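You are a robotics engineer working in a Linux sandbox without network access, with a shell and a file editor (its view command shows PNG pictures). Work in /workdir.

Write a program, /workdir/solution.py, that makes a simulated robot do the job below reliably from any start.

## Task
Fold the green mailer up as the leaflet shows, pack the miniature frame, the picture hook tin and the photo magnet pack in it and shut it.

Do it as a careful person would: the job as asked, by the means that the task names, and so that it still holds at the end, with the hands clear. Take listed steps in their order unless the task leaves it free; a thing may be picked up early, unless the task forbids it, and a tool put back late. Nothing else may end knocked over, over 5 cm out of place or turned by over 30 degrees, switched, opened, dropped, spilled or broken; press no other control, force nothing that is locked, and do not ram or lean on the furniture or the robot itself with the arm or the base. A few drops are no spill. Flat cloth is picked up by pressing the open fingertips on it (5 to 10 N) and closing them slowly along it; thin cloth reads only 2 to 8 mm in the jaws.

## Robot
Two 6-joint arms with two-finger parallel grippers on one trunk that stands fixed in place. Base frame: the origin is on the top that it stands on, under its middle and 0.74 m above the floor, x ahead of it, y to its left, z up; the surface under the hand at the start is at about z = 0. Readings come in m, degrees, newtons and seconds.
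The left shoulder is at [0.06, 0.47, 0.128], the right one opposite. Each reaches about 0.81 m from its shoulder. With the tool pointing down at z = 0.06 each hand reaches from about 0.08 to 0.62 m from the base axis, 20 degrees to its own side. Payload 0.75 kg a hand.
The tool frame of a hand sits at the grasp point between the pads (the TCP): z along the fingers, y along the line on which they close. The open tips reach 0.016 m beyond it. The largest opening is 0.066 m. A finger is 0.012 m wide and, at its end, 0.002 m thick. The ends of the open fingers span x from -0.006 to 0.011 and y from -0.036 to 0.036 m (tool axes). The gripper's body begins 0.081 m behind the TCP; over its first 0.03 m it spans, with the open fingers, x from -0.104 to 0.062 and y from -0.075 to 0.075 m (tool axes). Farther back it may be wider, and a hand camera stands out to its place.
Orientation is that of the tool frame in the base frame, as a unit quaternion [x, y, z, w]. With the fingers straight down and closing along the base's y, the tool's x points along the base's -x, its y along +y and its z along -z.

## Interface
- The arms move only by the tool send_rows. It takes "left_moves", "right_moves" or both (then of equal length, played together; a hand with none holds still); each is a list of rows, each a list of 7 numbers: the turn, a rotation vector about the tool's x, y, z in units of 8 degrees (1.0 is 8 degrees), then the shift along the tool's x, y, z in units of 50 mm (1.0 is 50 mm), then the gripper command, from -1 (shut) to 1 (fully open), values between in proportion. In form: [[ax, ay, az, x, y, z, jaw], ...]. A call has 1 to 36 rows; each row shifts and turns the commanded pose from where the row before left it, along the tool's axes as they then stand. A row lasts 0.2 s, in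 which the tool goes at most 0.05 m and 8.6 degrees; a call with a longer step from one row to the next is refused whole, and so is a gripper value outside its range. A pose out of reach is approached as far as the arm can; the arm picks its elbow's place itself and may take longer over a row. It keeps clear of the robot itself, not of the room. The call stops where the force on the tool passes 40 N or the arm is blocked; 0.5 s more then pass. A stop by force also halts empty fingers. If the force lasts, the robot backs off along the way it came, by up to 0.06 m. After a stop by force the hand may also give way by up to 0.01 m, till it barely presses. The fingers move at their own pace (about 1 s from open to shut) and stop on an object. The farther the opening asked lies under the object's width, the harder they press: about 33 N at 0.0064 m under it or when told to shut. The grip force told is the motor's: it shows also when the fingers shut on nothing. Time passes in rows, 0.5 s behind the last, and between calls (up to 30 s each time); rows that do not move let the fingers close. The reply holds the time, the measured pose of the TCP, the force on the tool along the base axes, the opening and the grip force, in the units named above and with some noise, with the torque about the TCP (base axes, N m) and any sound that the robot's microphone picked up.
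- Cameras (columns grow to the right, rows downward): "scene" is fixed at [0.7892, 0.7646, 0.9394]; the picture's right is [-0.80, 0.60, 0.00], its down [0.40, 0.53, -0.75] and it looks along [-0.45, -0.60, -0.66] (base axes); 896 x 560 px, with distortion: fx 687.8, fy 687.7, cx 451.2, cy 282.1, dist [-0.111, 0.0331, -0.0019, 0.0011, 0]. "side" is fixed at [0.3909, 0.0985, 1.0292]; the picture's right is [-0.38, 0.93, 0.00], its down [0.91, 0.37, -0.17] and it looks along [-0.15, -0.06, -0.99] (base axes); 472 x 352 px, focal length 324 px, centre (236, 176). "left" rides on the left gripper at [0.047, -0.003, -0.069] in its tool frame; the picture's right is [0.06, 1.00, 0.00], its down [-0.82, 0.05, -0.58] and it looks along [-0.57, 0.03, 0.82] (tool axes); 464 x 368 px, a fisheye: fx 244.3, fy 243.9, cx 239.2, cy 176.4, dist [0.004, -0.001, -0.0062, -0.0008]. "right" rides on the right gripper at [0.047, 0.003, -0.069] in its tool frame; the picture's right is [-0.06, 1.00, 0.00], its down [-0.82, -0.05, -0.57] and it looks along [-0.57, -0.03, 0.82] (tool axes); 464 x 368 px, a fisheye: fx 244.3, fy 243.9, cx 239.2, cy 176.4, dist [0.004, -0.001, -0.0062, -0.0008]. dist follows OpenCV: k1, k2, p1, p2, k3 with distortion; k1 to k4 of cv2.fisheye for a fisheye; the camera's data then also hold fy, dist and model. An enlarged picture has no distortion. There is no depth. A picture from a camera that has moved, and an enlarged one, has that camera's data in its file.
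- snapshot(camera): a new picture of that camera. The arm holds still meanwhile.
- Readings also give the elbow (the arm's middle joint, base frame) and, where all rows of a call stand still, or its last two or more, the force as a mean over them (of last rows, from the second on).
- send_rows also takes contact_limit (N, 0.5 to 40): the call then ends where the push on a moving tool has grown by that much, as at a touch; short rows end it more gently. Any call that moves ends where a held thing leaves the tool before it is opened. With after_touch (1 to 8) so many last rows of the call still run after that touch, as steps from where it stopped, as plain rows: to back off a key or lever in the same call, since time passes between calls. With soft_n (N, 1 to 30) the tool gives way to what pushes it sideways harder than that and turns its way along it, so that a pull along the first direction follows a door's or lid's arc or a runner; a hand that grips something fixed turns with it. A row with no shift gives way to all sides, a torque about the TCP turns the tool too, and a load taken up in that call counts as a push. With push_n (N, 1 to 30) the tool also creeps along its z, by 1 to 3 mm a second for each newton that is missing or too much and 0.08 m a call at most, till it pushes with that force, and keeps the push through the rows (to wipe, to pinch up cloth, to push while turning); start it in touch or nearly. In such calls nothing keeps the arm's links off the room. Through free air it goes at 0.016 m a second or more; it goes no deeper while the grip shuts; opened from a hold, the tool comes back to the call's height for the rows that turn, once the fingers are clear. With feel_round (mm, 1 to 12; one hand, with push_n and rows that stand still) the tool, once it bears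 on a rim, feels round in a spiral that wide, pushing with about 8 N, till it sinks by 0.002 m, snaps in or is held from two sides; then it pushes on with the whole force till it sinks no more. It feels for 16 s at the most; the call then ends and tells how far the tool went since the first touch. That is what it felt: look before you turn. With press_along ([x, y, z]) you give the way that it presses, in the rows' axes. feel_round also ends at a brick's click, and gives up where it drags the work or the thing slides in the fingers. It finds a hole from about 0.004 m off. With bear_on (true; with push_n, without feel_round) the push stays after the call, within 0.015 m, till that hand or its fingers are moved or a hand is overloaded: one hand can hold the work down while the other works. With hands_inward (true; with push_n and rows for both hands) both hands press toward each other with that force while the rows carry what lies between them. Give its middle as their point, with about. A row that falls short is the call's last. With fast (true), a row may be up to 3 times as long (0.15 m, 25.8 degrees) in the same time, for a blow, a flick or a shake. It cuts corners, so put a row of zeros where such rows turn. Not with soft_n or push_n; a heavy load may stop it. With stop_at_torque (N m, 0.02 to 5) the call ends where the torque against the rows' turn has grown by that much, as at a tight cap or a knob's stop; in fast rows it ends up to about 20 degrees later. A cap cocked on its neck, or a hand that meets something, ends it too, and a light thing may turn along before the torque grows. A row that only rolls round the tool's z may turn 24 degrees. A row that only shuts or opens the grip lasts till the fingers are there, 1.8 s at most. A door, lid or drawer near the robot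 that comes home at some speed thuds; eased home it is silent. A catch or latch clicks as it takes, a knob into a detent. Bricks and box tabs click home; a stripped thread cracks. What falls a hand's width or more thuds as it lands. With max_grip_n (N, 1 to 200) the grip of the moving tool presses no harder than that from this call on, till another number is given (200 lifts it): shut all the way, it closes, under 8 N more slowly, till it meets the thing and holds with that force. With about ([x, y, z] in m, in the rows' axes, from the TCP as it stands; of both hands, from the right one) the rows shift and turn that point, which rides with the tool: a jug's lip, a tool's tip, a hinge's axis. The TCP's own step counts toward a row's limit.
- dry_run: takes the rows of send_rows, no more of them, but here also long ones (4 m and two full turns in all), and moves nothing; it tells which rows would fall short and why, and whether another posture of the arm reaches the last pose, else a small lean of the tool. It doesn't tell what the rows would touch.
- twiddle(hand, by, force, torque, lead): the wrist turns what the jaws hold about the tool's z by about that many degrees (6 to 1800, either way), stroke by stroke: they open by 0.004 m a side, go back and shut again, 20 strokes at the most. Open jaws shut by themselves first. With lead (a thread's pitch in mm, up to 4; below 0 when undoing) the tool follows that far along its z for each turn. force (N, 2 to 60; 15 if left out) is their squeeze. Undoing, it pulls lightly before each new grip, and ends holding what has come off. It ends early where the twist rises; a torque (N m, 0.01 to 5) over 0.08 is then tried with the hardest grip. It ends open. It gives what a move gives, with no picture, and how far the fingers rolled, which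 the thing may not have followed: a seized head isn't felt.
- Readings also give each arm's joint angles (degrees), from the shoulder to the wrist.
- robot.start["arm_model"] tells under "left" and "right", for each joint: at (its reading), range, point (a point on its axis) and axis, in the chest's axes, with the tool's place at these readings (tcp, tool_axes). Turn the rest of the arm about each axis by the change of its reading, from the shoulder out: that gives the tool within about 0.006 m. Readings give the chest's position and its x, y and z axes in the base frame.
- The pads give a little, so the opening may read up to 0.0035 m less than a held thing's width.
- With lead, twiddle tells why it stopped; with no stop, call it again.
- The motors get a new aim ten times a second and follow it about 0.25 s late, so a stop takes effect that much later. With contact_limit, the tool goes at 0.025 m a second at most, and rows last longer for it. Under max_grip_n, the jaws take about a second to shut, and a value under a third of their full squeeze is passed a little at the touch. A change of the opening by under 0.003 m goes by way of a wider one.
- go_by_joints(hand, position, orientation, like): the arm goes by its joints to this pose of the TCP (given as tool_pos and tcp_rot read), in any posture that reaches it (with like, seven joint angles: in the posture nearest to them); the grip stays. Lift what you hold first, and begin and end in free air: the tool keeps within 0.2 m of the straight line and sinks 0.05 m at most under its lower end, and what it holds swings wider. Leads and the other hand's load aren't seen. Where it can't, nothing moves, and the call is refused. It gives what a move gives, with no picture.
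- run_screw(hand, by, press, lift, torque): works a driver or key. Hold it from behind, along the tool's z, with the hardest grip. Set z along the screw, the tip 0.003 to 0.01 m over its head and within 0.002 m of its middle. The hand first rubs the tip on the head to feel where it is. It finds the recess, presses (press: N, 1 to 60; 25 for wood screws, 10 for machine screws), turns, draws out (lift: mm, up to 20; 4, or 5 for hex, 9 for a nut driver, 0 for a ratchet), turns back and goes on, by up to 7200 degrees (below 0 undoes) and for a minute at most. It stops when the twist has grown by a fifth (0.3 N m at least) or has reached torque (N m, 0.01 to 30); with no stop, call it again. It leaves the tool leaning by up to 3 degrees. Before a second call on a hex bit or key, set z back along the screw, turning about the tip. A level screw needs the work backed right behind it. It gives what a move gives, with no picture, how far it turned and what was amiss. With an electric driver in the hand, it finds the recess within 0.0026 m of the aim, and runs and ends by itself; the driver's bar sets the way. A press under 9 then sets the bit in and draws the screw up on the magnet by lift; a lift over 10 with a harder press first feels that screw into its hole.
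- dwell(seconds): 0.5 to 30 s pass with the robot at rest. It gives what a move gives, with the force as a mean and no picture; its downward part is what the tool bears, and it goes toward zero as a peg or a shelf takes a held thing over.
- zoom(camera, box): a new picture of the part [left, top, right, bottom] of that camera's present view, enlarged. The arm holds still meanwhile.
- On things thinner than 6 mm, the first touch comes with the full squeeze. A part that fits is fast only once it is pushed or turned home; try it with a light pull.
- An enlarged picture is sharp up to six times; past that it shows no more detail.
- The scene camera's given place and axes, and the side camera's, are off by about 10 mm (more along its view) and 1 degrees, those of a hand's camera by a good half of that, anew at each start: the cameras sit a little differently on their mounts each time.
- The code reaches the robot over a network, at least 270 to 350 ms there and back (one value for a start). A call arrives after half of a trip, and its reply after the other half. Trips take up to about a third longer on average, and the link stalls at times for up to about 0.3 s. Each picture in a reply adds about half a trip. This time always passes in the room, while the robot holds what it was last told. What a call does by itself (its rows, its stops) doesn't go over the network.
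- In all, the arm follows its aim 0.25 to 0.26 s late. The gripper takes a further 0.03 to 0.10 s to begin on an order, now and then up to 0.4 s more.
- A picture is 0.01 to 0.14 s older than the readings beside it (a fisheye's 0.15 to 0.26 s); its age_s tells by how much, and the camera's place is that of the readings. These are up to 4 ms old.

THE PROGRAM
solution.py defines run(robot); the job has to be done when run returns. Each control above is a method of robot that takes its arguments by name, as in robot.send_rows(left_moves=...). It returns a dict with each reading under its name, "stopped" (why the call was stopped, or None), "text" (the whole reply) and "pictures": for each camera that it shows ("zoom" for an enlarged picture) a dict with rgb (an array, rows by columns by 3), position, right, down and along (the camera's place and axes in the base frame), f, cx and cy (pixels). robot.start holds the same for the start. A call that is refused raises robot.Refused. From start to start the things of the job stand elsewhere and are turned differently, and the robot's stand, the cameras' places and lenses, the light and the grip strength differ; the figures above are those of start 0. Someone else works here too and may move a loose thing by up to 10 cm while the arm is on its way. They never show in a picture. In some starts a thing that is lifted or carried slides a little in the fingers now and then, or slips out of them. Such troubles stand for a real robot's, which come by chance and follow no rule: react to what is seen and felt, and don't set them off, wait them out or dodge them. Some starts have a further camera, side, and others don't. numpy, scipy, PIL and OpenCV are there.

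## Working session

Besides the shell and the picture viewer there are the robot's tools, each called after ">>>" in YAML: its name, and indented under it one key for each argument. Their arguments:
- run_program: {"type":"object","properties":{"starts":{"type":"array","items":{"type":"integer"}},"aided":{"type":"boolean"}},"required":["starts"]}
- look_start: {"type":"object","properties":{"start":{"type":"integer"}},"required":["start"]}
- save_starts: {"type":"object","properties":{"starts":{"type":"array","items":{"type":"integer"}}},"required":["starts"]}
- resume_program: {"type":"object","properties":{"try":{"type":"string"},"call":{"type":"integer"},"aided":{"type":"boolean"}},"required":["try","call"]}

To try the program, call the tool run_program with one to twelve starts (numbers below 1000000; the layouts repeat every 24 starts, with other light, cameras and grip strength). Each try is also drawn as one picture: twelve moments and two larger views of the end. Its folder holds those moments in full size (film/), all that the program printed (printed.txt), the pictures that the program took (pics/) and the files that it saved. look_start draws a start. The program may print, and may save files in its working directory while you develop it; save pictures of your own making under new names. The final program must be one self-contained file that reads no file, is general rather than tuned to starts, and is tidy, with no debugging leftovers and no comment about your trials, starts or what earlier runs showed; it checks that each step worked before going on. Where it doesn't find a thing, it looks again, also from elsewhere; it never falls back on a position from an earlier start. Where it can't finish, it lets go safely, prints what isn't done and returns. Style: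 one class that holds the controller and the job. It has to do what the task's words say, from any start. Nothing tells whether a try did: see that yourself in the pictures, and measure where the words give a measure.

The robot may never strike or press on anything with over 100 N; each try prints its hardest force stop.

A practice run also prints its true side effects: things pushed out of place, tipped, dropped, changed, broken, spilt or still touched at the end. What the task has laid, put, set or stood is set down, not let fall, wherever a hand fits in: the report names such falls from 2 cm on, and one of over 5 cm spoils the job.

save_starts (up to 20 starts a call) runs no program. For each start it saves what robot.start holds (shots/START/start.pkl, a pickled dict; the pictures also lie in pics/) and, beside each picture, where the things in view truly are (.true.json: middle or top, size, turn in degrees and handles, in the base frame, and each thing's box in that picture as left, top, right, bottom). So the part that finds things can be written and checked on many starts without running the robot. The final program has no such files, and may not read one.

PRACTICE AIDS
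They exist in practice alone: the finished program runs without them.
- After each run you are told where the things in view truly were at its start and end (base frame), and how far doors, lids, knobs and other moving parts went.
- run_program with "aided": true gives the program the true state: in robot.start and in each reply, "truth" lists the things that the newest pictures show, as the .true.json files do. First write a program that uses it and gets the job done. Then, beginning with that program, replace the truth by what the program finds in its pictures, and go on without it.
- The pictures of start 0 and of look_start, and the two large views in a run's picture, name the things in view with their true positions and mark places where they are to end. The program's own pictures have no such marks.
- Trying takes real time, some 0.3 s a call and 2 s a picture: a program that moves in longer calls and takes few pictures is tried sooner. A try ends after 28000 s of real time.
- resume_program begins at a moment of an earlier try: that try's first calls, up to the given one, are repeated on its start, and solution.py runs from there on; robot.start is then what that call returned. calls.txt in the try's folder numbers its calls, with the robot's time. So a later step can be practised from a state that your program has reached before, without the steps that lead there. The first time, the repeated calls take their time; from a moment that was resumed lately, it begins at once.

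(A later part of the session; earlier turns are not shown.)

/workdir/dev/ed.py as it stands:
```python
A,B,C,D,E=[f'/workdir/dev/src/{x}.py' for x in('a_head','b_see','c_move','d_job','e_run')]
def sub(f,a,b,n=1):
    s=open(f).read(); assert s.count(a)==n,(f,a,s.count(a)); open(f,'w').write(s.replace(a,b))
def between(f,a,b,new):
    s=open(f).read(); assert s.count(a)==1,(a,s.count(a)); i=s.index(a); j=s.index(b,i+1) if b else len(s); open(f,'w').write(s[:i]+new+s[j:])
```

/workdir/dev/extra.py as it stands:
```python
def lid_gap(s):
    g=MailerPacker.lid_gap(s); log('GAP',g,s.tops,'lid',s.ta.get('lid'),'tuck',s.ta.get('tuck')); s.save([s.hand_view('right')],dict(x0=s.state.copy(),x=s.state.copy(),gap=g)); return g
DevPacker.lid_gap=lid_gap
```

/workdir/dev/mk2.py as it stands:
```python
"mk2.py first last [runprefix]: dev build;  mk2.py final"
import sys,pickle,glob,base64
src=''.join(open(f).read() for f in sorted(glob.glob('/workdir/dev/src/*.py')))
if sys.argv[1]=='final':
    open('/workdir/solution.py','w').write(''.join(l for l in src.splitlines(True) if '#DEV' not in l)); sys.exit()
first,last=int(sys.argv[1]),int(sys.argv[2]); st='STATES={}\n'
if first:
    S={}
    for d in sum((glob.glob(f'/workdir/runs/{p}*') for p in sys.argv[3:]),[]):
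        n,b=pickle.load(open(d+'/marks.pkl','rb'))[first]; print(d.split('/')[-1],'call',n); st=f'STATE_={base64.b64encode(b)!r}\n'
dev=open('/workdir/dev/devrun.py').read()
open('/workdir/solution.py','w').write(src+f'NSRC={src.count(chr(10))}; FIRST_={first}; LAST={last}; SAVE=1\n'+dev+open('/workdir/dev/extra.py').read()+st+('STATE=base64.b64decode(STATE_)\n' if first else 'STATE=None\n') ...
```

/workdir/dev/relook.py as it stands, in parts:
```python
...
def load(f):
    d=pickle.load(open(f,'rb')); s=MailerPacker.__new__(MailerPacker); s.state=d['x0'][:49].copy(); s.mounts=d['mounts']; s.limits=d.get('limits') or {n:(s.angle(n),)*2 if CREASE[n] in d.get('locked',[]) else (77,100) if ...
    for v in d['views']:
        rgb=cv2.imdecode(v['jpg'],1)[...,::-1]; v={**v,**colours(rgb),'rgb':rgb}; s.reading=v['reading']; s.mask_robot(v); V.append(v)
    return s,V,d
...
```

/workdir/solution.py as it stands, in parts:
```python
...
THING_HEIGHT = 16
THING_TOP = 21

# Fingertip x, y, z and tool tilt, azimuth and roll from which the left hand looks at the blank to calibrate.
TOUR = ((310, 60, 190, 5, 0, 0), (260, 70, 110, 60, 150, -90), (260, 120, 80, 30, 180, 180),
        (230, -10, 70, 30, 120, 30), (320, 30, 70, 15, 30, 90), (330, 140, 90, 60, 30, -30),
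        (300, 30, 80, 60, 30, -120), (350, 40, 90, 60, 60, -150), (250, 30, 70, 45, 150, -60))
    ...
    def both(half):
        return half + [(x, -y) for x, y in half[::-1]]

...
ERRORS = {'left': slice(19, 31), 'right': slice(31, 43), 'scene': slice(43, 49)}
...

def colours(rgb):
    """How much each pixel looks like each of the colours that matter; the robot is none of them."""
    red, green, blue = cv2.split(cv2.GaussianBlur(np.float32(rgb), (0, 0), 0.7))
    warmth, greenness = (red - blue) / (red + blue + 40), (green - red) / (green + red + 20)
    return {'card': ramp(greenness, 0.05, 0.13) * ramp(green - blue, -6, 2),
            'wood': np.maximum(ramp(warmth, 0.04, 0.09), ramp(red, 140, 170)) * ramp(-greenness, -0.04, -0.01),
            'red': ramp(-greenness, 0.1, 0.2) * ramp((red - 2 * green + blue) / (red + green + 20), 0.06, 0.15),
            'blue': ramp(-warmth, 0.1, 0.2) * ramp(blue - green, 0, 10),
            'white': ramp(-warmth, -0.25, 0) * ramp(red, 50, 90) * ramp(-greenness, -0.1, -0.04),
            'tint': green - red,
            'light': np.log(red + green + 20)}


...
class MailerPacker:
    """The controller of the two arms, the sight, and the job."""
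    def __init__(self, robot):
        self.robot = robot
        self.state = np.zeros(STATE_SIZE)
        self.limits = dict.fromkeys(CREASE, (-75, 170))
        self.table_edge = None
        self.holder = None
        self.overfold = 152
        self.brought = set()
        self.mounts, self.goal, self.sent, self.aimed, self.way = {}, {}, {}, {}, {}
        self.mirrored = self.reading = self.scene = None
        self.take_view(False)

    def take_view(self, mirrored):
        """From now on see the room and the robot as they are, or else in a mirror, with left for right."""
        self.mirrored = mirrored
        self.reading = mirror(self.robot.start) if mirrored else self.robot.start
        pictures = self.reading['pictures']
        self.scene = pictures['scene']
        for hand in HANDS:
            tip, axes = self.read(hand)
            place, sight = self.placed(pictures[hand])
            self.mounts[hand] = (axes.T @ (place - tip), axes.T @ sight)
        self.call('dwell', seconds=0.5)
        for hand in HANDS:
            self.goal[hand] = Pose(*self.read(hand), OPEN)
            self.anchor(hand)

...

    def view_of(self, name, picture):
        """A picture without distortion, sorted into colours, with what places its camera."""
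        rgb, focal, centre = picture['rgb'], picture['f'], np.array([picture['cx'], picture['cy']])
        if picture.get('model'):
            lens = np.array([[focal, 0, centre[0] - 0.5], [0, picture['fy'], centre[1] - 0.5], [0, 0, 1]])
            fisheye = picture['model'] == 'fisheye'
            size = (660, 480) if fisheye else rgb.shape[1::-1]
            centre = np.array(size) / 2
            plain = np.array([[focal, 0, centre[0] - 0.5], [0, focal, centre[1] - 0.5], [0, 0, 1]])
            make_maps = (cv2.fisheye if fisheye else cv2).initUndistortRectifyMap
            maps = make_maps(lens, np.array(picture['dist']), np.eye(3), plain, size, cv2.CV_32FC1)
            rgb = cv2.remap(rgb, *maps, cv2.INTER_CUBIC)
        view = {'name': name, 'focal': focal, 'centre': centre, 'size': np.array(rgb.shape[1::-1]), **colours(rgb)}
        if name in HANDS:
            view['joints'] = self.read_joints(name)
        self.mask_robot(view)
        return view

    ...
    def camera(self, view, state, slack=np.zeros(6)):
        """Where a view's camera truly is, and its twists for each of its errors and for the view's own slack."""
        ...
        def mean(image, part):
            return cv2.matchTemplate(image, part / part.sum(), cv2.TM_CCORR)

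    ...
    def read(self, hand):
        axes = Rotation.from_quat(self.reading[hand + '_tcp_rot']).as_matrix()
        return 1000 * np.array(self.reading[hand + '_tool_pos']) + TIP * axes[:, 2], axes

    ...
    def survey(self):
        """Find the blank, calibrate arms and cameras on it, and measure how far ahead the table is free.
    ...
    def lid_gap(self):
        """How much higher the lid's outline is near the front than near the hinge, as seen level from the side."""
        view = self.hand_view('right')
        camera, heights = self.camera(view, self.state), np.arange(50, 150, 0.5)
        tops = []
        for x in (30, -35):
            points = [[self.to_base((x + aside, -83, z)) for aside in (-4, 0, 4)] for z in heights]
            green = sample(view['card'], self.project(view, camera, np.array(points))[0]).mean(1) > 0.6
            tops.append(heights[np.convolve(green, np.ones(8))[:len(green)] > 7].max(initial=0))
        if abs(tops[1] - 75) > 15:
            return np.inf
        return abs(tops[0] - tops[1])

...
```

```bash
cd /workdir; ls runs/081_start1017/pics/*_right.png | tail -16; tail -150 runs/081_start1017/calls.txt | cut -c1-110 | grep -n -E "dwell|snapshot" | tail -40; sed -n 1,44p dev/src/d_job.py; grep -n "def look" -A42 dev/src/b_see.py
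```

```text
runs/081_start1017/pics/664_right.png
runs/081_start1017/pics/669_right.png
runs/081_start1017/pics/682_right.png
runs/081_start1017/pics/685_right.png
runs/081_start1017/pics/690_right.png
runs/081_start1017/pics/699_right.png
runs/081_start1017/pics/704_right.png
runs/081_start1017/pics/710_right.png
runs/081_start1017/pics/722_right.png
runs/081_start1017/pics/725_right.png
runs/081_start1017/pics/730_right.png
runs/081_start1017/pics/740_right.png
runs/081_start1017/pics/745_right.png
runs/081_start1017/pics/750_right.png
runs/081_start1017/pics/762_right.png
runs/081_start1017/pics/766_right.png
31:589 1042.2 s snapshot
35:593 1048.5 s snapshot
36:594 1049.0 s snapshot
44:602 1057.7 s snapshot
45:603 1058.2 s snapshot
49:607 1069.0 s snapshot
50:608 1069.5 s snapshot
54:612 1074.6 s snapshot
55:613 1075.1 s snapshot
59:617 1092.3 s dwell
66:624 1110.3 s snapshot
67:625 1110.8 s snapshot
69:627 1123.9 s dwell
70:628 1124.3 s snapshot
74:632 1130.4 s snapshot
75:633 1131.1 s snapshot
83:641 1139.9 s snapshot
84:642 1140.4 s snapshot
88:646 1151.5 s snapshot
89:647 1152.0 s snapshot
93:651 1156.9 s snapshot
94:652 1157.5 s snapshot
98:656 1174.7 s dwell
105:663 1192.9 s snapshot
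106:664 1193.4 s snapshot
108:666 1206.5 s dwell
109:667 1206.8 s snapshot
113:671 1213.4 s snapshot
114:672 1214.0 s snapshot
122:680 1222.6 s snapshot
123:681 1223.2 s snapshot
127:685 1234.0 s snapshot
128:686 1234.5 s snapshot
132:690 1239.2 s snapshot
133:691 1239.7 s snapshot
137:695 1257.2 s dwell
144:702 1275.5 s snapshot
145:703 1276.0 s snapshot
147:705 1289.1 s dwell
148:706 1289.4 s snapshot
    # Getting to know the scene

    def find_blank(self):
        self.park(*HANDS)
        self.state[:] = 0
        for hand in HANDS:
            self.anchor(hand)
        whole = self.view_of('scene', self.call('snapshot', camera='scene')['pictures']['scene'])
        self.state[:3] = 230, 0, 0
        self.state[:3] = self.search(whole, self.state, 240, np.arange(-180, 180, 5))

    def survey(self):
        """Find the blank, calibrate arms and cameras on it, and measure how far ahead the table is free.

        A blank that faces the robot has the things on the right and the leaflet ahead; that job is done mirrored.
        """
        self.find_blank()
        if self.mirrored != (abs(self.state[2]) > 90):
            self.take_view(not self.mirrored)
            self.find_blank()
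        middle = self.to_base((-70, 0, 0))
        views = []
        state = self.add_view(views, self.state, self.scene_view(middle, 400))
        for hand in HANDS:
            side = SIDE[hand]
            for x, y, z, tilt, toward, roll in TOUR:
                tip = np.array([x - 60 * self.mirrored, side * y + state[1] / 2 + 10 + 35 * side, z])
                self.go({hand: Pose(tip, tool(tilt, side * toward, roll if side > 0 else 180 - roll), OPEN)})
                self.call('dwell', seconds=0.5)
                state = self.add_view(views, state, self.hand_view(hand))
                self.state = state[:STATE_SIZE].copy()
                self.anchor(hand)
            self.rise(hand, 170)
            self.park(hand)
        state = self.add_view(views, state, self.scene_view(middle, 400))
        names = [view['name'] for view in views]
        if names.count('scene') < 2 or min(map(names.count, HANDS)) < 6:
            raise RuntimeError('the blank was not seen well enough')
        self.state = self.calibrate(views, state, 0, (4, 2, 2)).state[:STATE_SIZE]
        self.table_edge = 420 if self.mirrored else self.find_table_edge(views)
        for hand in HANDS:
            self.anchor(hand)

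    def is_at(self, goal):
286:    def look(self, guesses=None):
287-        """Find the mailer's place and creases anew; `guesses` lists likely angles of the creases that have moved."""
288-        spread_out = self.angle('back') < 45
289-        views = [self.scene_view(self.to_base((-70, 0, 0) if spread_out else (0, 0, 60)), 330)]
290-        for hand in HANDS:
291-            view = {'name': hand, 'joints': self.read_joints(hand), 'focal': 240, 'centre': np.array([320, 220]),
292-                    'size': np.array([640, 440])}
293-            in_sight = self.visible_edges(view, self.camera(view, self.state), self.state)['flat']
294-            if len(in_sight) > 25 and not (self.holder and self.holder[0] == hand):
295-                views.append(self.hand_view(hand))
296-        best = self.track(views, guesses or {})
297-        if best.hits < 30 or best.misses > 0.5 * best.hits:
298-            raise RuntimeError('the mailer was lost from sight')
299-        self.state[:CREASES.stop] = best.state[:CREASES.stop]
300-        self.state[2] = wrap(self.state[2])
301-
302-    def angle(self, crease):
303-        return self.state[CREASE[crease]]
304-
305-    def expect(self, angles, for_good=False):
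306-        for name, angle in angles.items():
307-            self.state[CREASE[name]] = angle
308-            if for_good:
309-                self.limits[name] = angle, angle
310-
311-    def clearance(self, pose):
312-        """How near the open hand comes to the mailer in a pose."""
313-        axes, origins = fold(self.state)
314-        points = (apply(axes[EDGE_PANELS], EDGE_POINTS) + origins[EDGE_PANELS] - pose.tip) @ pose.axes
315-        return min(np.linalg.norm(points - np.clip(points, part.min(0), part.max(0)), axis=1).min()
316-                   for part in (*HAND_BODY, OPEN_FINGERS))
317-
318-    # Calibration, the table and the things
319-
320-    def calibrate(self, views, state, fixed, reaches=(30, 20, 12, 7, 4, 2)):
321-        """Fit the flat blank's place and the errors of the arms and cameras to all views of it."""
322-        spread = np.r_[50, 50, 10, np.zeros(len(CREASE)), ERROR_SPREAD]
323-        prior = np.r_[state[:3], np.zeros(STATE_SIZE - 3)]
324-        return self.fit(views, state, prior, spread, reaches, fixed)
325-
326-    def add_view(self, views, state, view):
327-        """Take one more view of the flat blank into the calibration, if it fits; returns the new state."""
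328-        start = np.r_[state, np.zeros(6)]
```

```bash
cd /workdir; python3 - <<'E'
import glob,cv2,numpy as np
fs=sorted(glob.glob('runs/081_start1017/pics/*_right.png'))[-18:]
ims=[]
for f in fs:
    im=cv2.imread(f); im=cv2.resize(im,(348,276)); cv2.putText(im,f.split('/')[-1][:4],(5,20),0,0.7,(0,0,255),2); ims.append(im)
while len(ims)%6: ims.append(ims[0]*0)
cv2.imwrite('/tmp/m.png',np.vstack([np.hstack(ims[i:i+6]) for i in range(0,len(ims),6)]))
E
```

```text
(no output)
```

View /tmp/m.png

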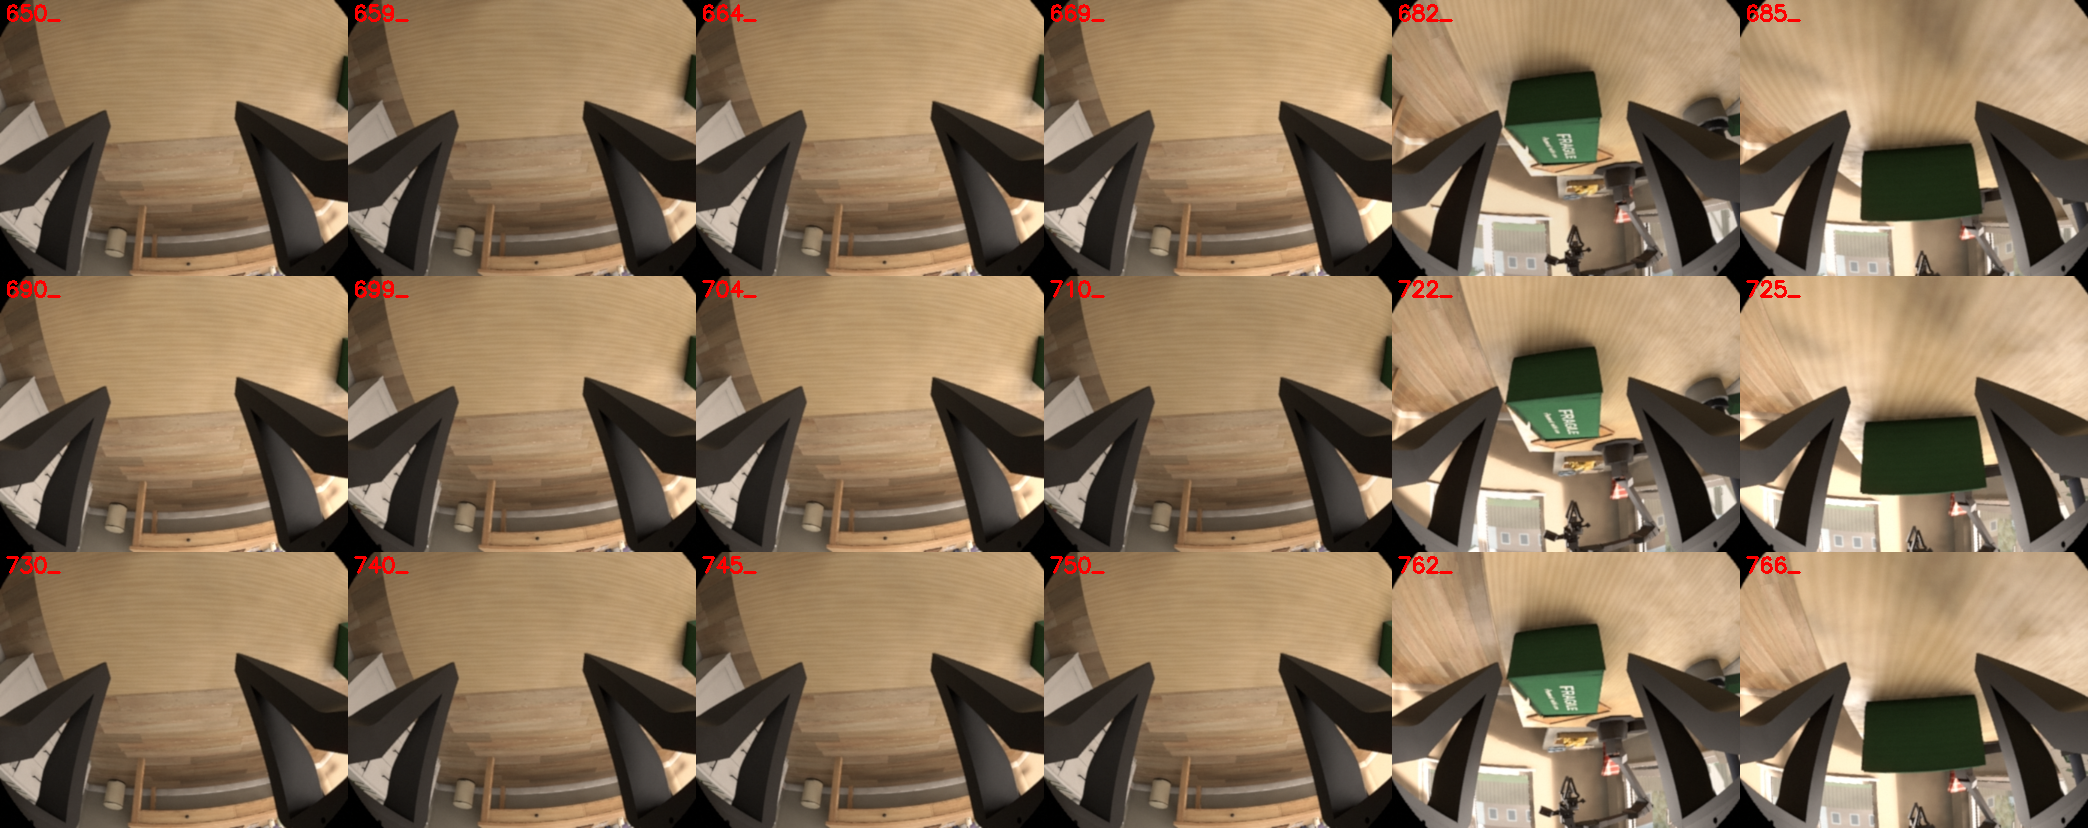

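```bash
cd /workdir; python3 - <<'E'
import glob,cv2,numpy as np,sys,re
sys.path.insert(0,'.')
import solution as S
rows=[]
for d in sorted(glob.glob('runs/081_*')):
    if not __import__('os').path.isdir(d): continue
    fs=sorted(glob.glob(d+'/pics/*_right.png'))
    if len(fs)<30: continue
    pick=[fs[-1]] if '1017' not in d else [d+'/pics/685_right.png',d+'/pics/725_right.png',d+'/pics/766_right.png']+[f for f in fs if 595<int(f.split('/')[-1][:3])<650][-5:]
    for f in pick:
        rgb=cv2.imread(f)[...,::-1].copy()
        c=S.colours(rgb)['card']
        print(f, rgb[225:255,220:260].reshape(-1,3).mean(0).round(1), c[225:255,220:260].mean().round(2), (c[225:255,220:260]>0.6).mean().round(2))
        a=rgb[150:330,130:370,::-1]; b=np.uint8(255*np.dstack([c]*3))[150:330,130:370]
        rows.append(np.vstack([np.uint8(255*(a/255)**0.6),b]))
while len(rows)%7: rows.append(rows[0]*0)
cv2.imwrite('/tmp/m.png',np.vstack([np.hstack(rows[i:i+7]) for i in range(0,len(rows),7)]))
E
```

```text
runs/081_start1010/pics/593_right.png [35.8 54.7 29.6] 1.0 1.0
runs/081_start1011/pics/592_right.png [26.2 42.1 23.4] 1.0 1.0
runs/081_start1013/pics/585_right.png [27.6 46.3 27.8] 1.0 1.0
runs/081_start1015/pics/635_right.png [27.3 45.2 24.9] 1.0 1.0
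runs/081_start1017/pics/685_right.png [27.9 40.8 19.2] 1.0 1.0
runs/081_start1017/pics/725_right.png [30.6 45.  22. ] 1.0 1.0
runs/081_start1017/pics/766_right.png [28.9 42.8 20.8] 1.0 1.0
runs/081_start1017/pics/618_right.png [178.8 146.7 111.8] 0.0 0.0
runs/081_start1017/pics/624_right.png [167.5 137.3 104.3] 0.0 0.0
runs/081_start1017/pics/629_right.png [182.4 149.7 114.1] 0.0 0.0
runs/081_start1017/pics/641_right.png [185.  158.1 126.9] 0.0 0.0
runs/081_start1017/pics/645_right.png [31.7 45.5 21.7] 1.0 1.0
runs/081_start1022/pics/709_right.png [25.9 42.9 22.4] 1.0 1.0
runs/081_start1025/pics/612_right.png [39.6 60.3 32.8] 1.0 1.0
runs/081_start1026/pics/626_right.png [31.2 46.4 24.2] 1.0 1.0
runs/081_start1028/pics/609_right.png [30.2 48.1 30.5] 1.0 1.0
runs/081_start1029/pics/677_right.png [221.9 196.8 157.7] 0.0 0.0
runs/081_start1030/pics/614_right.png [29.1 46.7 26.8] 1.0 1.0
runs/081_start1031/pics/457_right.png [50.9 96.  87.4] 1.0 1.0
```

View /tmp/m.png

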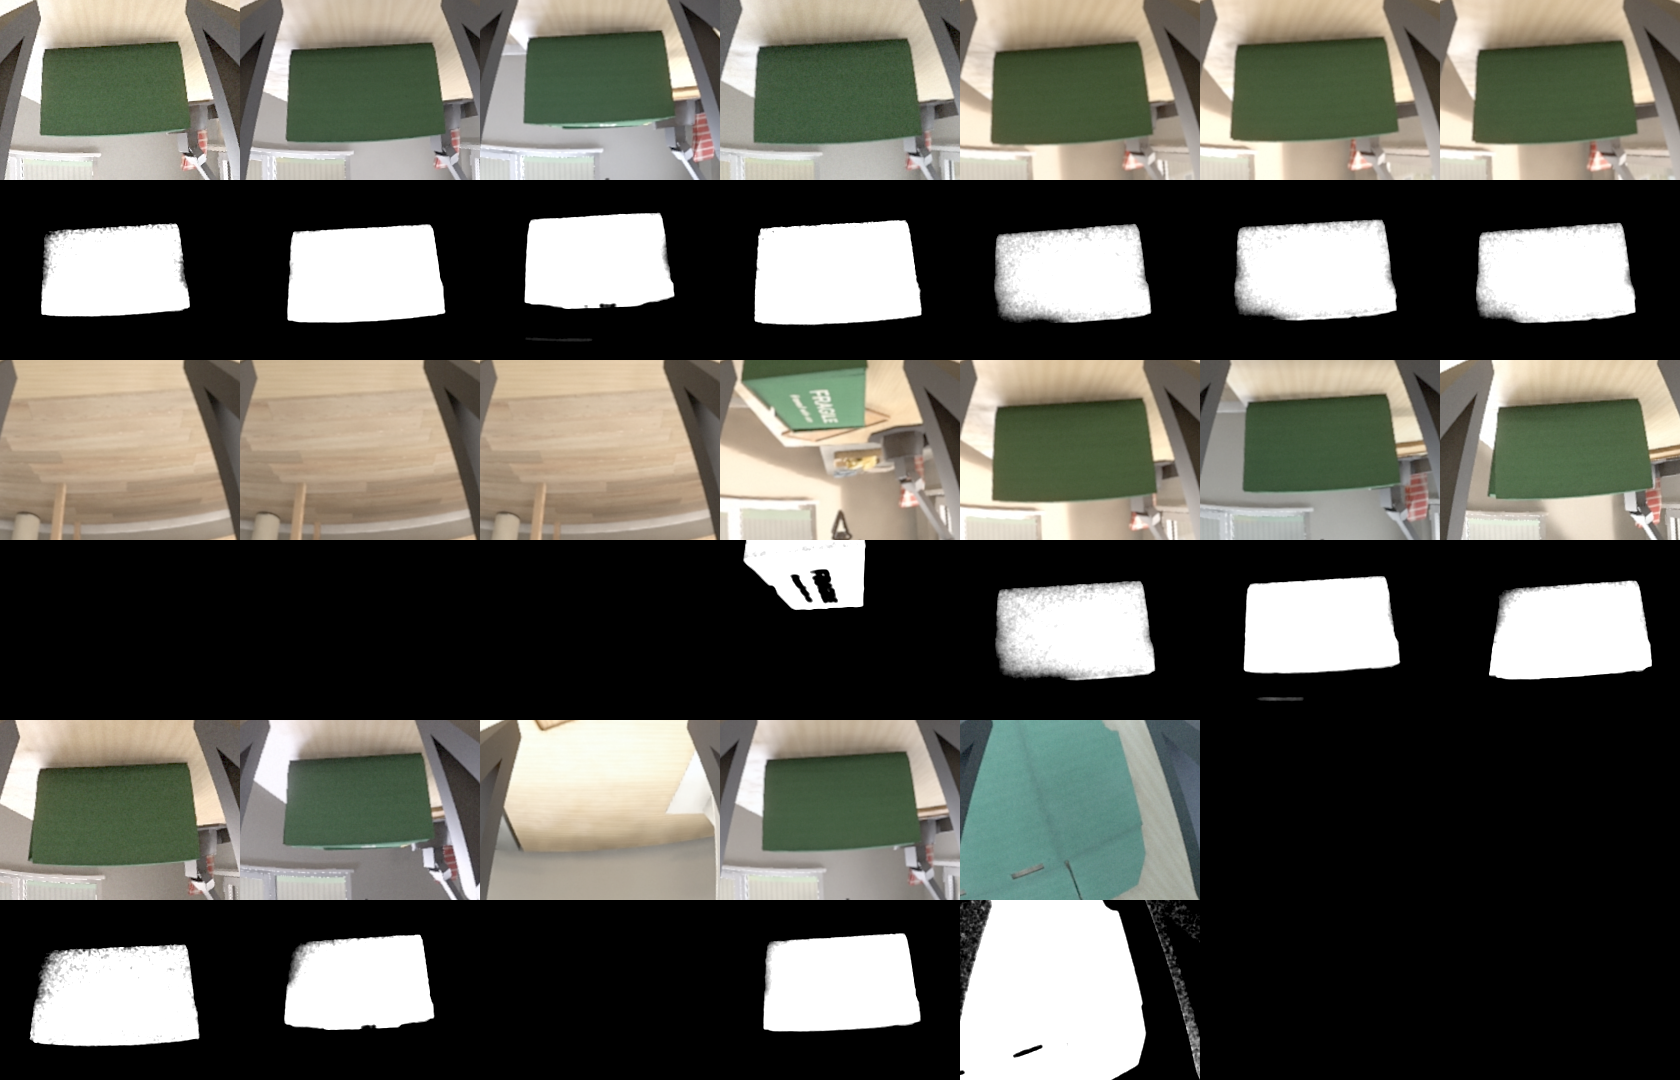

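```bash
cd /workdir; python3 - <<'E'
exec(open('/workdir/dev/ed.py').read())
sub(A,'''def colours(rgb):
''','''def table_hue(rgb):
    """Red and blue over green of the table just beside the green card, if a picture shows enough of both."""
    red, green, blue = cv2.split(cv2.GaussianBlur(np.float32(rgb), (0, 0), 1))
    card = cv2.erode(np.uint8((green - red > 0.12 * (green + red + 20)) & (green > 0.9 * blue)), np.ones((5, 5)))
    if card.sum() < 500:
        return None
    beside = cv2.dilate(card, np.ones((29, 29))) > cv2.dilate(card, np.ones((13, 13)))
    beside &= (red > 1.5 * np.median(red[card > 0])) & (green > np.median(green[card > 0])) & (rgb.max(2) < 250)
    if beside.sum() < 200:
        return None
    return np.median(red[beside] / green[beside]), np.median(blue[beside] / green[beside])


def colours(rgb):
''')
sub(A,'''THING_TOP = 21
''','''THING_TOP = 21

# The least and the most red and blue over green that the wooden table has in a picture without a colour cast.
TABLE_HUES = (1.06, 0.74), (1.18, 0.88)
''')
sub(B,'''        self.mirrored = self.reading = self.scene = None
''','''        self.mirrored = self.reading = self.scene = self.hues = None
''')
sub(B,'''        self.scene = pictures['scene']
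''','''        self.scene = pictures['scene']
        self.hues = {name: [] for name in ERRORS}
''')
sub(B,'''    def view_of(self, name, picture):
        """A picture without distortion, sorted into colours, with what places its camera."""
        rgb, focal, centre = picture['rgb'], picture['f'], np.array([picture['cx'], picture['cy']])
''','''    def balance(self, name, rgb):
        """A picture without its camera's colour cast, which the table shows during the survey."""
        hue = None if self.table_edge else table_hue(rgb)
        if hue:
            self.hues[name].append(hue)
        if not self.hues[name]:
            return rgb
        hue = np.median(self.hues[name], axis=0)
        red, blue = np.clip(hue, *TABLE_HUES) / hue
        return np.uint8(np.minimum(rgb * np.float32([red, 1, blue]) + 0.5, 255))

    def view_of(self, name, picture):
        """A picture without distortion, sorted into colours, with what places its camera."""
        rgb = self.balance(name, picture['rgb'])
        focal, centre = picture['f'], np.array([picture['cx'], picture['cy']])
''')
sub(D,'''np.array(points))[0]).mean(1) > 0.6
            tops''','''np.array(points))[0]).mean(1) > 0.15
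            tops''')
E
python3 dev/mk2.py final; awk 'length>120' solution.py; python3 -m py_compile solution.py; diff dev/final_081.py solution.py; grep -n "def find_table_edge" -A22 solution.py
python3 - <<'E'
import glob,cv2,numpy as np,sys,os
sys.path.insert(0,'/workdir')
import solution as S
# outline rows at two columns for both thresholds against the brightness edge
for d in sorted(glob.glob('/workdir/runs/08[01]_*')):
    if not os.path.isdir(d) or '1031' in d: continue
    cam='left' if '1029' in d else 'right'
    fs=sorted(glob.glob(d+f'/pics/*_{cam}.png'))
    for f in ([fs[-1]] if '1017' not in d else [d+f'/pics/{n}_right.png' for n in (645,685,725,766)]):
        rgb=cv2.imread(f)[...,::-1].copy(); c=S.colours(rgb)['card']
        o=[]
        for thr in (0.6,0.15):
            r=[]
            for col in (200,290):
                g=c[200:350,col-4:col+5:4].mean(1)>thr
                r.append(np.arange(200,350)[np.convolve(g,np.ones(5))[:150]>4].max(initial=0))
            o.append(r)
        print(f[14:],o)
E
```

```text
39a40,42
> # The least and the most red and blue over green that the wooden table has in a picture without a colour cast.
> TABLE_HUES = (1.06, 0.74), (1.18, 0.88)
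> 
319a323,335
> def table_hue(rgb):
>     """Red and blue over green of the table just beside the green card, if a picture shows enough of both."""
>     red, green, blue = cv2.split(cv2.GaussianBlur(np.float32(rgb), (0, 0), 1))
>     card = cv2.erode(np.uint8((green - red > 0.12 * (green + red + 20)) & (green > 0.9 * blue)), np.ones((5, 5)))
>     if card.sum() < 500:
>         return None
>     beside = cv2.dilate(card, np.ones((29, 29))) > cv2.dilate(card, np.ones((13, 13)))
>     beside &= (red > 1.5 * np.median(red[card > 0])) & (green > np.median(green[card > 0])) & (rgb.max(2) < 250)
>     if beside.sum() < 200:
>         return None
>     return np.median(red[beside] / green[beside]), np.median(blue[beside] / green[beside])
> 
> 
350c366
<         self.mirrored = self.reading = self.scene = None
---
>         self.mirrored = self.reading = self.scene = self.hues = None
358a375
>         self.hues = {name: [] for name in ERRORS}
373a391,401
>     def balance(self, name, rgb):
>         """A picture without its camera's colour cast, which the table shows during the survey."""
>         hue = None if self.table_edge else table_hue(rgb)
>         if hue:
>             self.hues[name].append(hue)
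>         if not self.hues[name]:
>             return rgb
>         hue = np.median(self.hues[name], axis=0)
>         red, blue = np.clip(hue, *TABLE_HUES) / hue
>         return np.uint8(np.minimum(rgb * np.float32([red, 1, blue]) + 0.5, 255))
> 
376c404,405
<         rgb, focal, centre = picture['rgb'], picture['f'], np.array([picture['cx'], picture['cy']])
---
>         rgb = self.balance(name, picture['rgb'])
>         focal, centre = picture['f'], np.array([picture['cx'], picture['cy']])
1795c1824
<             green = sample(view['card'], self.project(view, camera, np.array(points))[0]).mean(1) > 0.6
---
>             green = sample(view['card'], self.project(view, camera, np.array(points))[0]).mean(1) > 0.15
707:    def find_table_edge(self, views):
708-        """The x of the table's front edge: the step from light to dark that lies in the same place in all views."""
709-        steps, total = np.arange(-400, 401, 2), 0
710-        for view in views:
711-            camera = self.camera(view, self.state)
712-            light, wood = (self.overhead(view, camera, view[name], (400, 0), 400, 2) for name in ('light', 'wood'))
713-            usable = (wood[:, :-4] > 0.9) & (light[:, 4:] > 3.5)
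714-            drop = np.clip(light[:, :-4] - light[:, 4:], -0.25, 0.25) * usable
715-            total = total + drop.sum(0)
716-        places = 400 + steps[2:-2]
717-        return float(places[np.argmax(total * (abs(places - 400) < 130))])
718-
719-    def find_thing(self, view, name, middle, distance, cell, top=THING_TOP):
720-        """The place and yaw of a thing near a point, or None: its rim has to stand out on all four sides."""
721-        length, width, colour = THINGS[name]
722-        camera, half = self.camera(view, self.state), 60
723-        foreign = sum(view[other] for other in ('red', 'blue') if other != colour)
724-        own, foreign = (self.overhead(view, camera, image, middle, half + distance, cell, top)
725-                        for image in (view[colour], foreign))
726-        corners = np.array([(1, 1), (1, -1), (-1, -1), (-1, 1)])
727-        if length == width:
728-            corners = np.c_[cos(np.arange(0, 360, 15)), sin(np.arange(0, 360, 15))]
729-        foot = (camera.place[:2] - middle[:2]) * THING_HEIGHT / camera.place[2]
080_start24/pics/606_right.png [[np.int64(288), np.int64(289)], [np.int64(294), np.int64(290)]]
080_start25/pics/592_right.png [[np.int64(284), np.int64(281)], [np.int64(285), np.int64(282)]]
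080_start28/pics/598_right.png [[np.int64(280), np.int64(277)], [np.int64(281), np.int64(278)]]
080_start30/pics/602_right.png [[np.int64(293), np.int64(289)], [np.int64(294), np.int64(290)]]
080_start32/pics/597_right.png [[np.int64(288), np.int64(285)], [np.int64(289), np.int64(286)]]
080_start34/pics/617_right.png [[np.int64(282), np.int64(280)], [np.int64(283), np.int64(280)]]
080_start35/pics/683_right.png [[np.int64(282), np.int64(279)], [np.int64(283), np.int64(280)]]
080_start36/pics/638_right.png [[np.int64(277), np.int64(273)], [np.int64(278), np.int64(274)]]
080_start37/pics/611_right.png [[np.int64(284), np.int64(279)], [np.int64(285), np.int64(280)]]
080_start39/pics/616_right.png [[np.int64(290), np.int64(286)], [np.int64(291), np.int64(287)]]
080_start40/pics/593_right.png [[np.int64(290), np.int64(287)], [np.int64(291), np.int64(288)]]
080_start45/pics/676_right.png [[np.int64(0), np.int64(0)], [np.int64(0), np.int64(0)]]
081_start1010/pics/593_right.png [[np.int64(285), np.int64(281)], [np.int64(286), np.int64(282)]]
081_start1011/pics/592_right.png [[np.int64(291), np.int64(288)], [np.int64(292), np.int64(289)]]
081_start1013/pics/585_right.png [[np.int64(275), np.int64(274)], [np.int64(276), np.int64(275)]]
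081_start1015/pics/635_right.png [[np.int64(293), np.int64(289)], [np.int64(294), np.int64(290)]]
081_start1017/pics/645_right.png [[np.int64(279), np.int64(286)], [np.int64(286), np.int64(286)]]
081_start1017/pics/685_right.png [[np.int64(285), np.int64(287)], [np.int64(289), np.int64(288)]]
081_start1017/pics/725_right.png [[np.int64(283), np.int64(285)], [np.int64(285), np.int64(286)]]
081_start1017/pics/766_right.png [[np.int64(285), np.int64(287)], [np.int64(289), np.int64(288)]]
081_start1022/pics/709_right.png [[np.int64(282), np.int64(278)], [np.int64(283), np.int64(279)]]
081_start1025/pics/612_right.png [[np.int64(288), np.int64(283)], [np.int64(289), np.int64(284)]]
081_start1026/pics/626_right.png [[np.int64(294), np.int64(292)], [np.int64(295), np.int64(293)]]
081_start1028/pics/609_right.png [[np.int64(276), np.int64(274)], [np.int64(277), np.int64(277)]]
081_start1029/pics/682_left.png [[np.int64(280), np.int64(282)], [np.int64(280), np.int64(283)]]
081_start1030/pics/614_right.png [[np.int64(280), np.int64(276)], [np.int64(281), np.int64(277)]]
```

```bash
cd /workdir; python3 - <<'E'
import glob,cv2,numpy as np,sys,os,types
sys.path.insert(0,'/workdir')
import solution as S
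d='runs/081_start1031'
print(os.popen(f'grep -n snapshot {d}/calls.txt | head -24').read())
me=types.SimpleNamespace(table_edge=None,hues={'right':[]})
rows=[]
for f in sorted(glob.glob(d+'/pics/0[0-9][0-9]_right.png'))[1:]:
    rgb=cv2.imread(f)[...,::-1].copy()
    b=S.MailerPacker.balance(me,'right',rgb)
    def m(x):
        c=S.colours(x); return np.uint8(255*np.dstack([c['blue'],c['card'],c['wood']]))
    rows.append(cv2.resize(np.vstack([rgb[...,::-1],m(rgb),b[...,::-1],m(b)]),None,fx=.5,fy=.5))
    print(f,me.hues['right'][-1:] )
    if len(rows)==16: break
cv2.imwrite('/tmp/m.png',np.hstack(rows[-8:]))
E
```

```text
3:3 3.4 s snapshot
7:7 9.6 s snapshot
10:10 16.1 s snapshot
13:13 22.1 s snapshot
16:16 28.1 s snapshot
19:19 36.1 s snapshot
22:22 43.3 s snapshot
25:25 49.4 s snapshot
28:28 53.9 s snapshot
32:32 68.3 s snapshot
37:37 82.5 s snapshot
40:40 89.4 s snapshot
43:43 95.5 s snapshot
46:46 101.8 s snapshot
49:49 109.8 s snapshot
52:52 116.4 s snapshot
55:55 122.0 s snapshot
58:58 126.7 s snapshot
62:62 140.7 s snapshot
72:72 158.6 s snapshot
76:76 164.8 s snapshot
79:79 171.3 s snapshot
82:82 177.4 s snapshot
85:85 183.4 s snapshot

runs/081_start1031/pics/048_right.png [(np.float32(0.9369826), np.float32(0.94932055))]
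runs/081_start1031/pics/053_right.png [(np.float32(0.94711804), np.float32(0.9496889))]
runs/081_start1031/pics/057_right.png [(np.float32(0.9469071), np.float32(0.94619024))]
runs/081_start1031/pics/061_right.png [(np.float32(0.9381609), np.float32(0.96751595))]
runs/081_start1031/pics/065_right.png [(np.float32(0.9359993), np.float32(0.96161616))]
runs/081_start1031/pics/069_right.png [(np.float32(0.93345547), np.float32(0.9729887))]
runs/081_start1031/pics/073_right.png [(np.float32(0.93793964), np.float32(0.95279074))]
runs/081_start1031/pics/076_right.png [(np.float32(0.94115096), np.float32(0.95651466))]
runs/081_start1031/pics/081_right.png [(np.float32(0.95427036), np.float32(0.91611457))]
```

View /tmp/m.png

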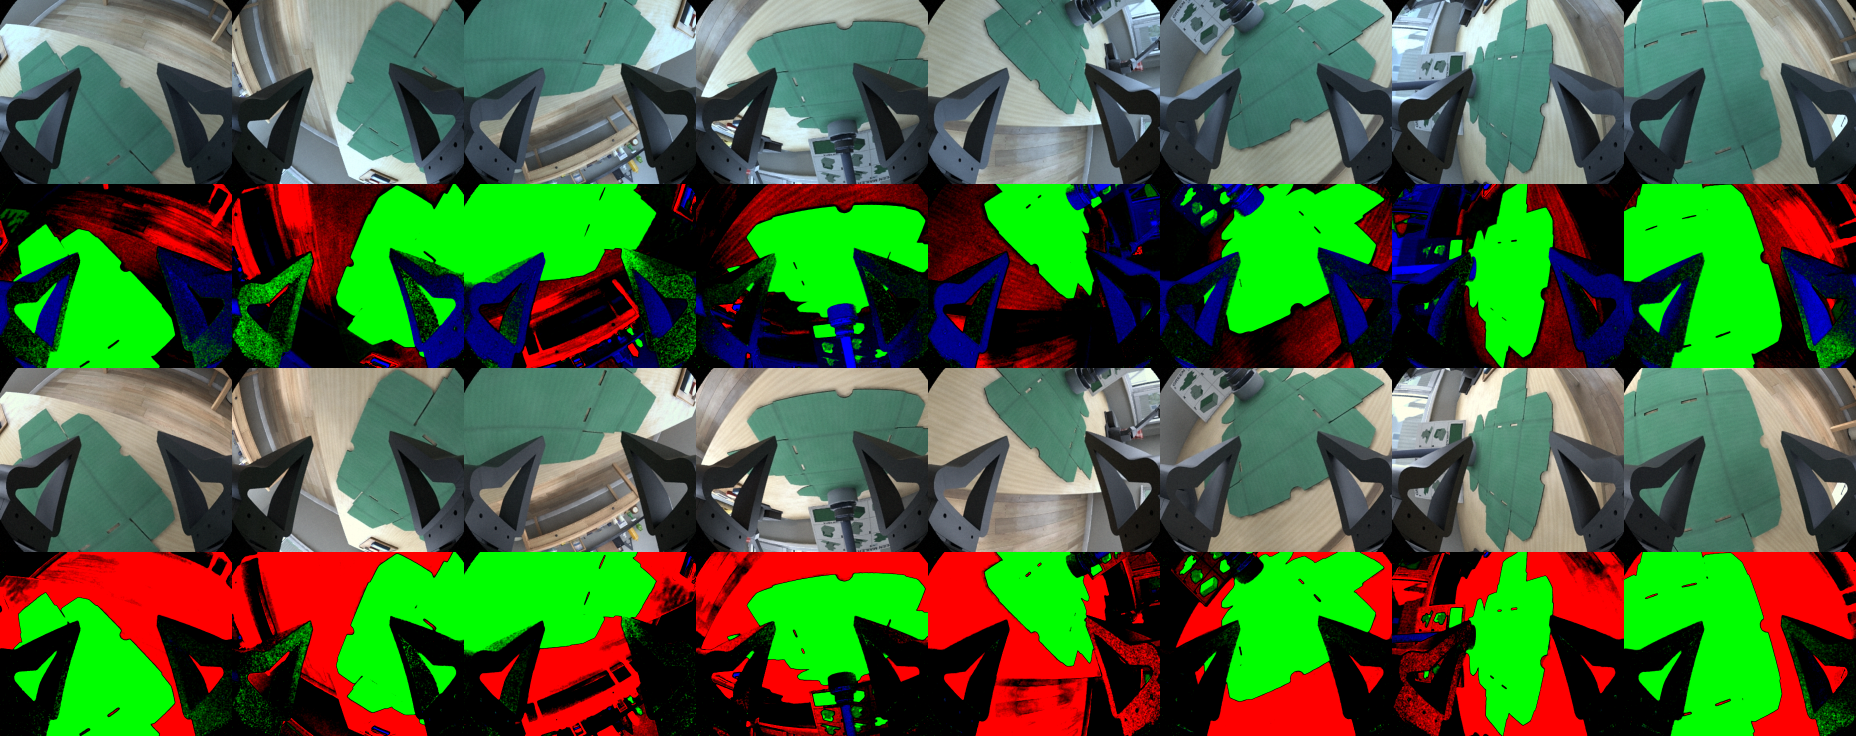

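```bash
cd /workdir; python3 dev/mock2.py 0 21 2>&1 | tail -8; cp solution.py dev/final_082.py; grep -n "DEV" solution.py | head; python3 - <<'E'
import glob,pickle,sys,numpy as np
sys.path.insert(0,'/workdir')
import solution as S
for f in sorted(glob.glob('/workdir/shots/*/start.pkl'))[:40:3]:
    st=pickle.load(open(f,'rb'))
    p=S.MailerPacker.__new__(S.MailerPacker); p.table_edge=None; p.hues={n:[] for n in S.ERRORS}
    out=p.balance('scene',st['pictures']['scene']['rgb'])
    print(f.split('/')[-2],out.dtype,out.shape,np.round(p.hues['scene'],2).tolist())
E
```

```text
fold_wings:1734 fold_in:1878 fold_wing:1723 r rmin 2 21:170 0:174
survey:1017 r leaflet 2 21:29 21:32
fold_in:1878 crease_front:1187 turn_round:1065 r leaflet 1 21:33
fold_in:1878 raise_back:1284 r q5 1 21:14
fold_in:1878 raise_front:1302 l self 1 21:65
fold_in:1878 raise_front:1320 rise:978 l self 1 21:63
fold_ears:1417 fold_in:1878 fold_ear:1347 r leaflet 1 21:25
fold_ears:1417 fold_in:1878 fold_ear:1348 r leaflet 1 21:32
0 uint8 (560, 896, 3) [[1.090000033378601, 0.8700000047683716]]
11 uint8 (560, 896, 3) [[1.1399999856948853, 0.8199999928474426]]
14 uint8 (560, 896, 3) [[1.090000033378601, 0.8799999952316284]]
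17 uint8 (560, 896, 3) [[1.159999966621399, 0.8600000143051147]]
2 uint8 (560, 896, 3) [[1.0299999713897705, 0.9700000286102295]]
22 uint8 (560, 896, 3) [[1.1699999570846558, 0.800000011920929]]
4 uint8 (560, 896, 3) [[1.1399999856948853, 0.8199999928474426]]
7 uint8 (560, 896, 3) [[1.0, 1.0199999809265137]]
```

```bash
cd /workdir; python3 - <<'E'
import glob,sys,numpy as np,cv2,os
sys.path.insert(0,'/workdir')
import solution as S
for d in sorted(glob.glob('runs/079_*')+glob.glob('runs/08[01]_*')):
    if not os.path.isdir(d): continue
    fs=[d+'/pics/000_scene.png']+sorted(glob.glob(d+'/pics/0*_zoom.png'))[:2]
    print(d[5:],[None if (h:=S.table_hue(cv2.imread(f)[...,::-1])) is None else [round(float(v),2) for v in h] for f in fs])
a=[cv2.resize(cv2.imread(f'shots/{n}/pics/000_scene.png'),None,fx=.7,fy=.7) for n in (2,7) if os.path.exists(f'shots/{n}/pics/000_scene.png')]
if a: cv2.imwrite('/tmp/m.png',np.hstack(a))
E
```

```text
079_start26 [[1.14, 0.76], [1.03, 0.94], [1.02, 0.95]]
079_start27 [[1.15, 0.82], [1.15, 0.81], [1.15, 0.81]]
079_start29 [[1.14, 0.81], [1.13, 0.81], [1.13, 0.81]]
079_start31 [[1.03, 0.96], [1.14, 0.79], [1.14, 0.79]]
079_start33 [[1.1, 0.84], [1.08, 0.85], [1.08, 0.85]]
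079_start38 [[1.17, 0.77], [1.17, 0.76], [1.16, 0.77]]
079_start41 [[1.18, 0.79], [1.19, 0.77], [1.2, 0.77]]
079_start42 [[1.18, 0.77], [1.18, 0.77], [1.18, 0.77]]
079_start43 [[1.12, 0.86], [1.11, 0.91], [1.1, 0.91]]
079_start45 [[1.1, 0.8], [1.1, 0.8], [1.1, 0.8]]
079_start46 [[1.1, 0.84], [1.1, 0.84], [1.1, 0.84]]
079_start47 [[1.12, 0.82], [1.12, 0.83], [1.12, 0.83]]
080_start24 [[1.12, 0.84], [1.11, 0.85], [1.11, 0.84]]
080_start25 [[1.06, 0.83], [1.1, 0.8], [1.1, 0.8]]
080_start28 [[1.16, 0.78], [1.16, 0.77], [1.16, 0.77]]
080_start30 [[1.13, 0.84], [1.14, 0.84], [1.14, 0.84]]
080_start32 [[1.22, 0.76], [1.22, 0.77], [1.22, 0.77]]
080_start34 [[1.17, 0.8], [1.14, 0.81], [1.14, 0.81]]
080_start35 [[1.11, 0.88], [1.1, 0.91], [1.1, 0.91]]
080_start36 [[1.12, 0.78], [1.11, 0.8], [1.11, 0.8]]
080_start37 [[1.14, 0.82], [1.12, 0.84], [1.12, 0.84]]
080_start39 [[1.15, 0.85], [1.15, 0.85], [1.15, 0.85]]
080_start40 [[1.09, 0.81], [1.13, 0.8], [1.13, 0.8]]
080_start45 [[1.1, 0.8], [1.1, 0.8], [1.1, 0.8]]
081_start1010 [[1.13, 0.76], [1.13, 0.77], [1.13, 0.77]]
081_start1011 [[1.11, 0.86], [1.11, 0.87], [1.11, 0.87]]
081_start1013 [[1.07, 0.92], [1.07, 0.92], [1.07, 0.92]]
081_start1015 [[1.13, 0.82], [1.13, 0.82], [1.13, 0.82]]
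081_start1017 [[1.15, 0.79], [1.15, 0.8], [1.15, 0.8]]
081_start1022 [[1.02, 0.96], [1.11, 0.8], [1.11, 0.8]]
081_start1025 [[1.07, 0.87], [1.02, 0.93], [1.02, 0.94]]
081_start1026 [[1.16, 0.91], [1.18, 0.82], [1.18, 0.82]]
081_start1028 [[1.14, 0.82], [1.14, 0.82], [1.14, 0.82]]
081_start1029 [[1.12, 0.82], [1.08, 0.88], [1.08, 0.89]]
081_start1030 [[1.16, 0.83], [1.16, 0.83], [1.16, 0.83]]
081_start1031 [[1.15, 0.83], [1.15, 0.83], [1.15, 0.83]]
```

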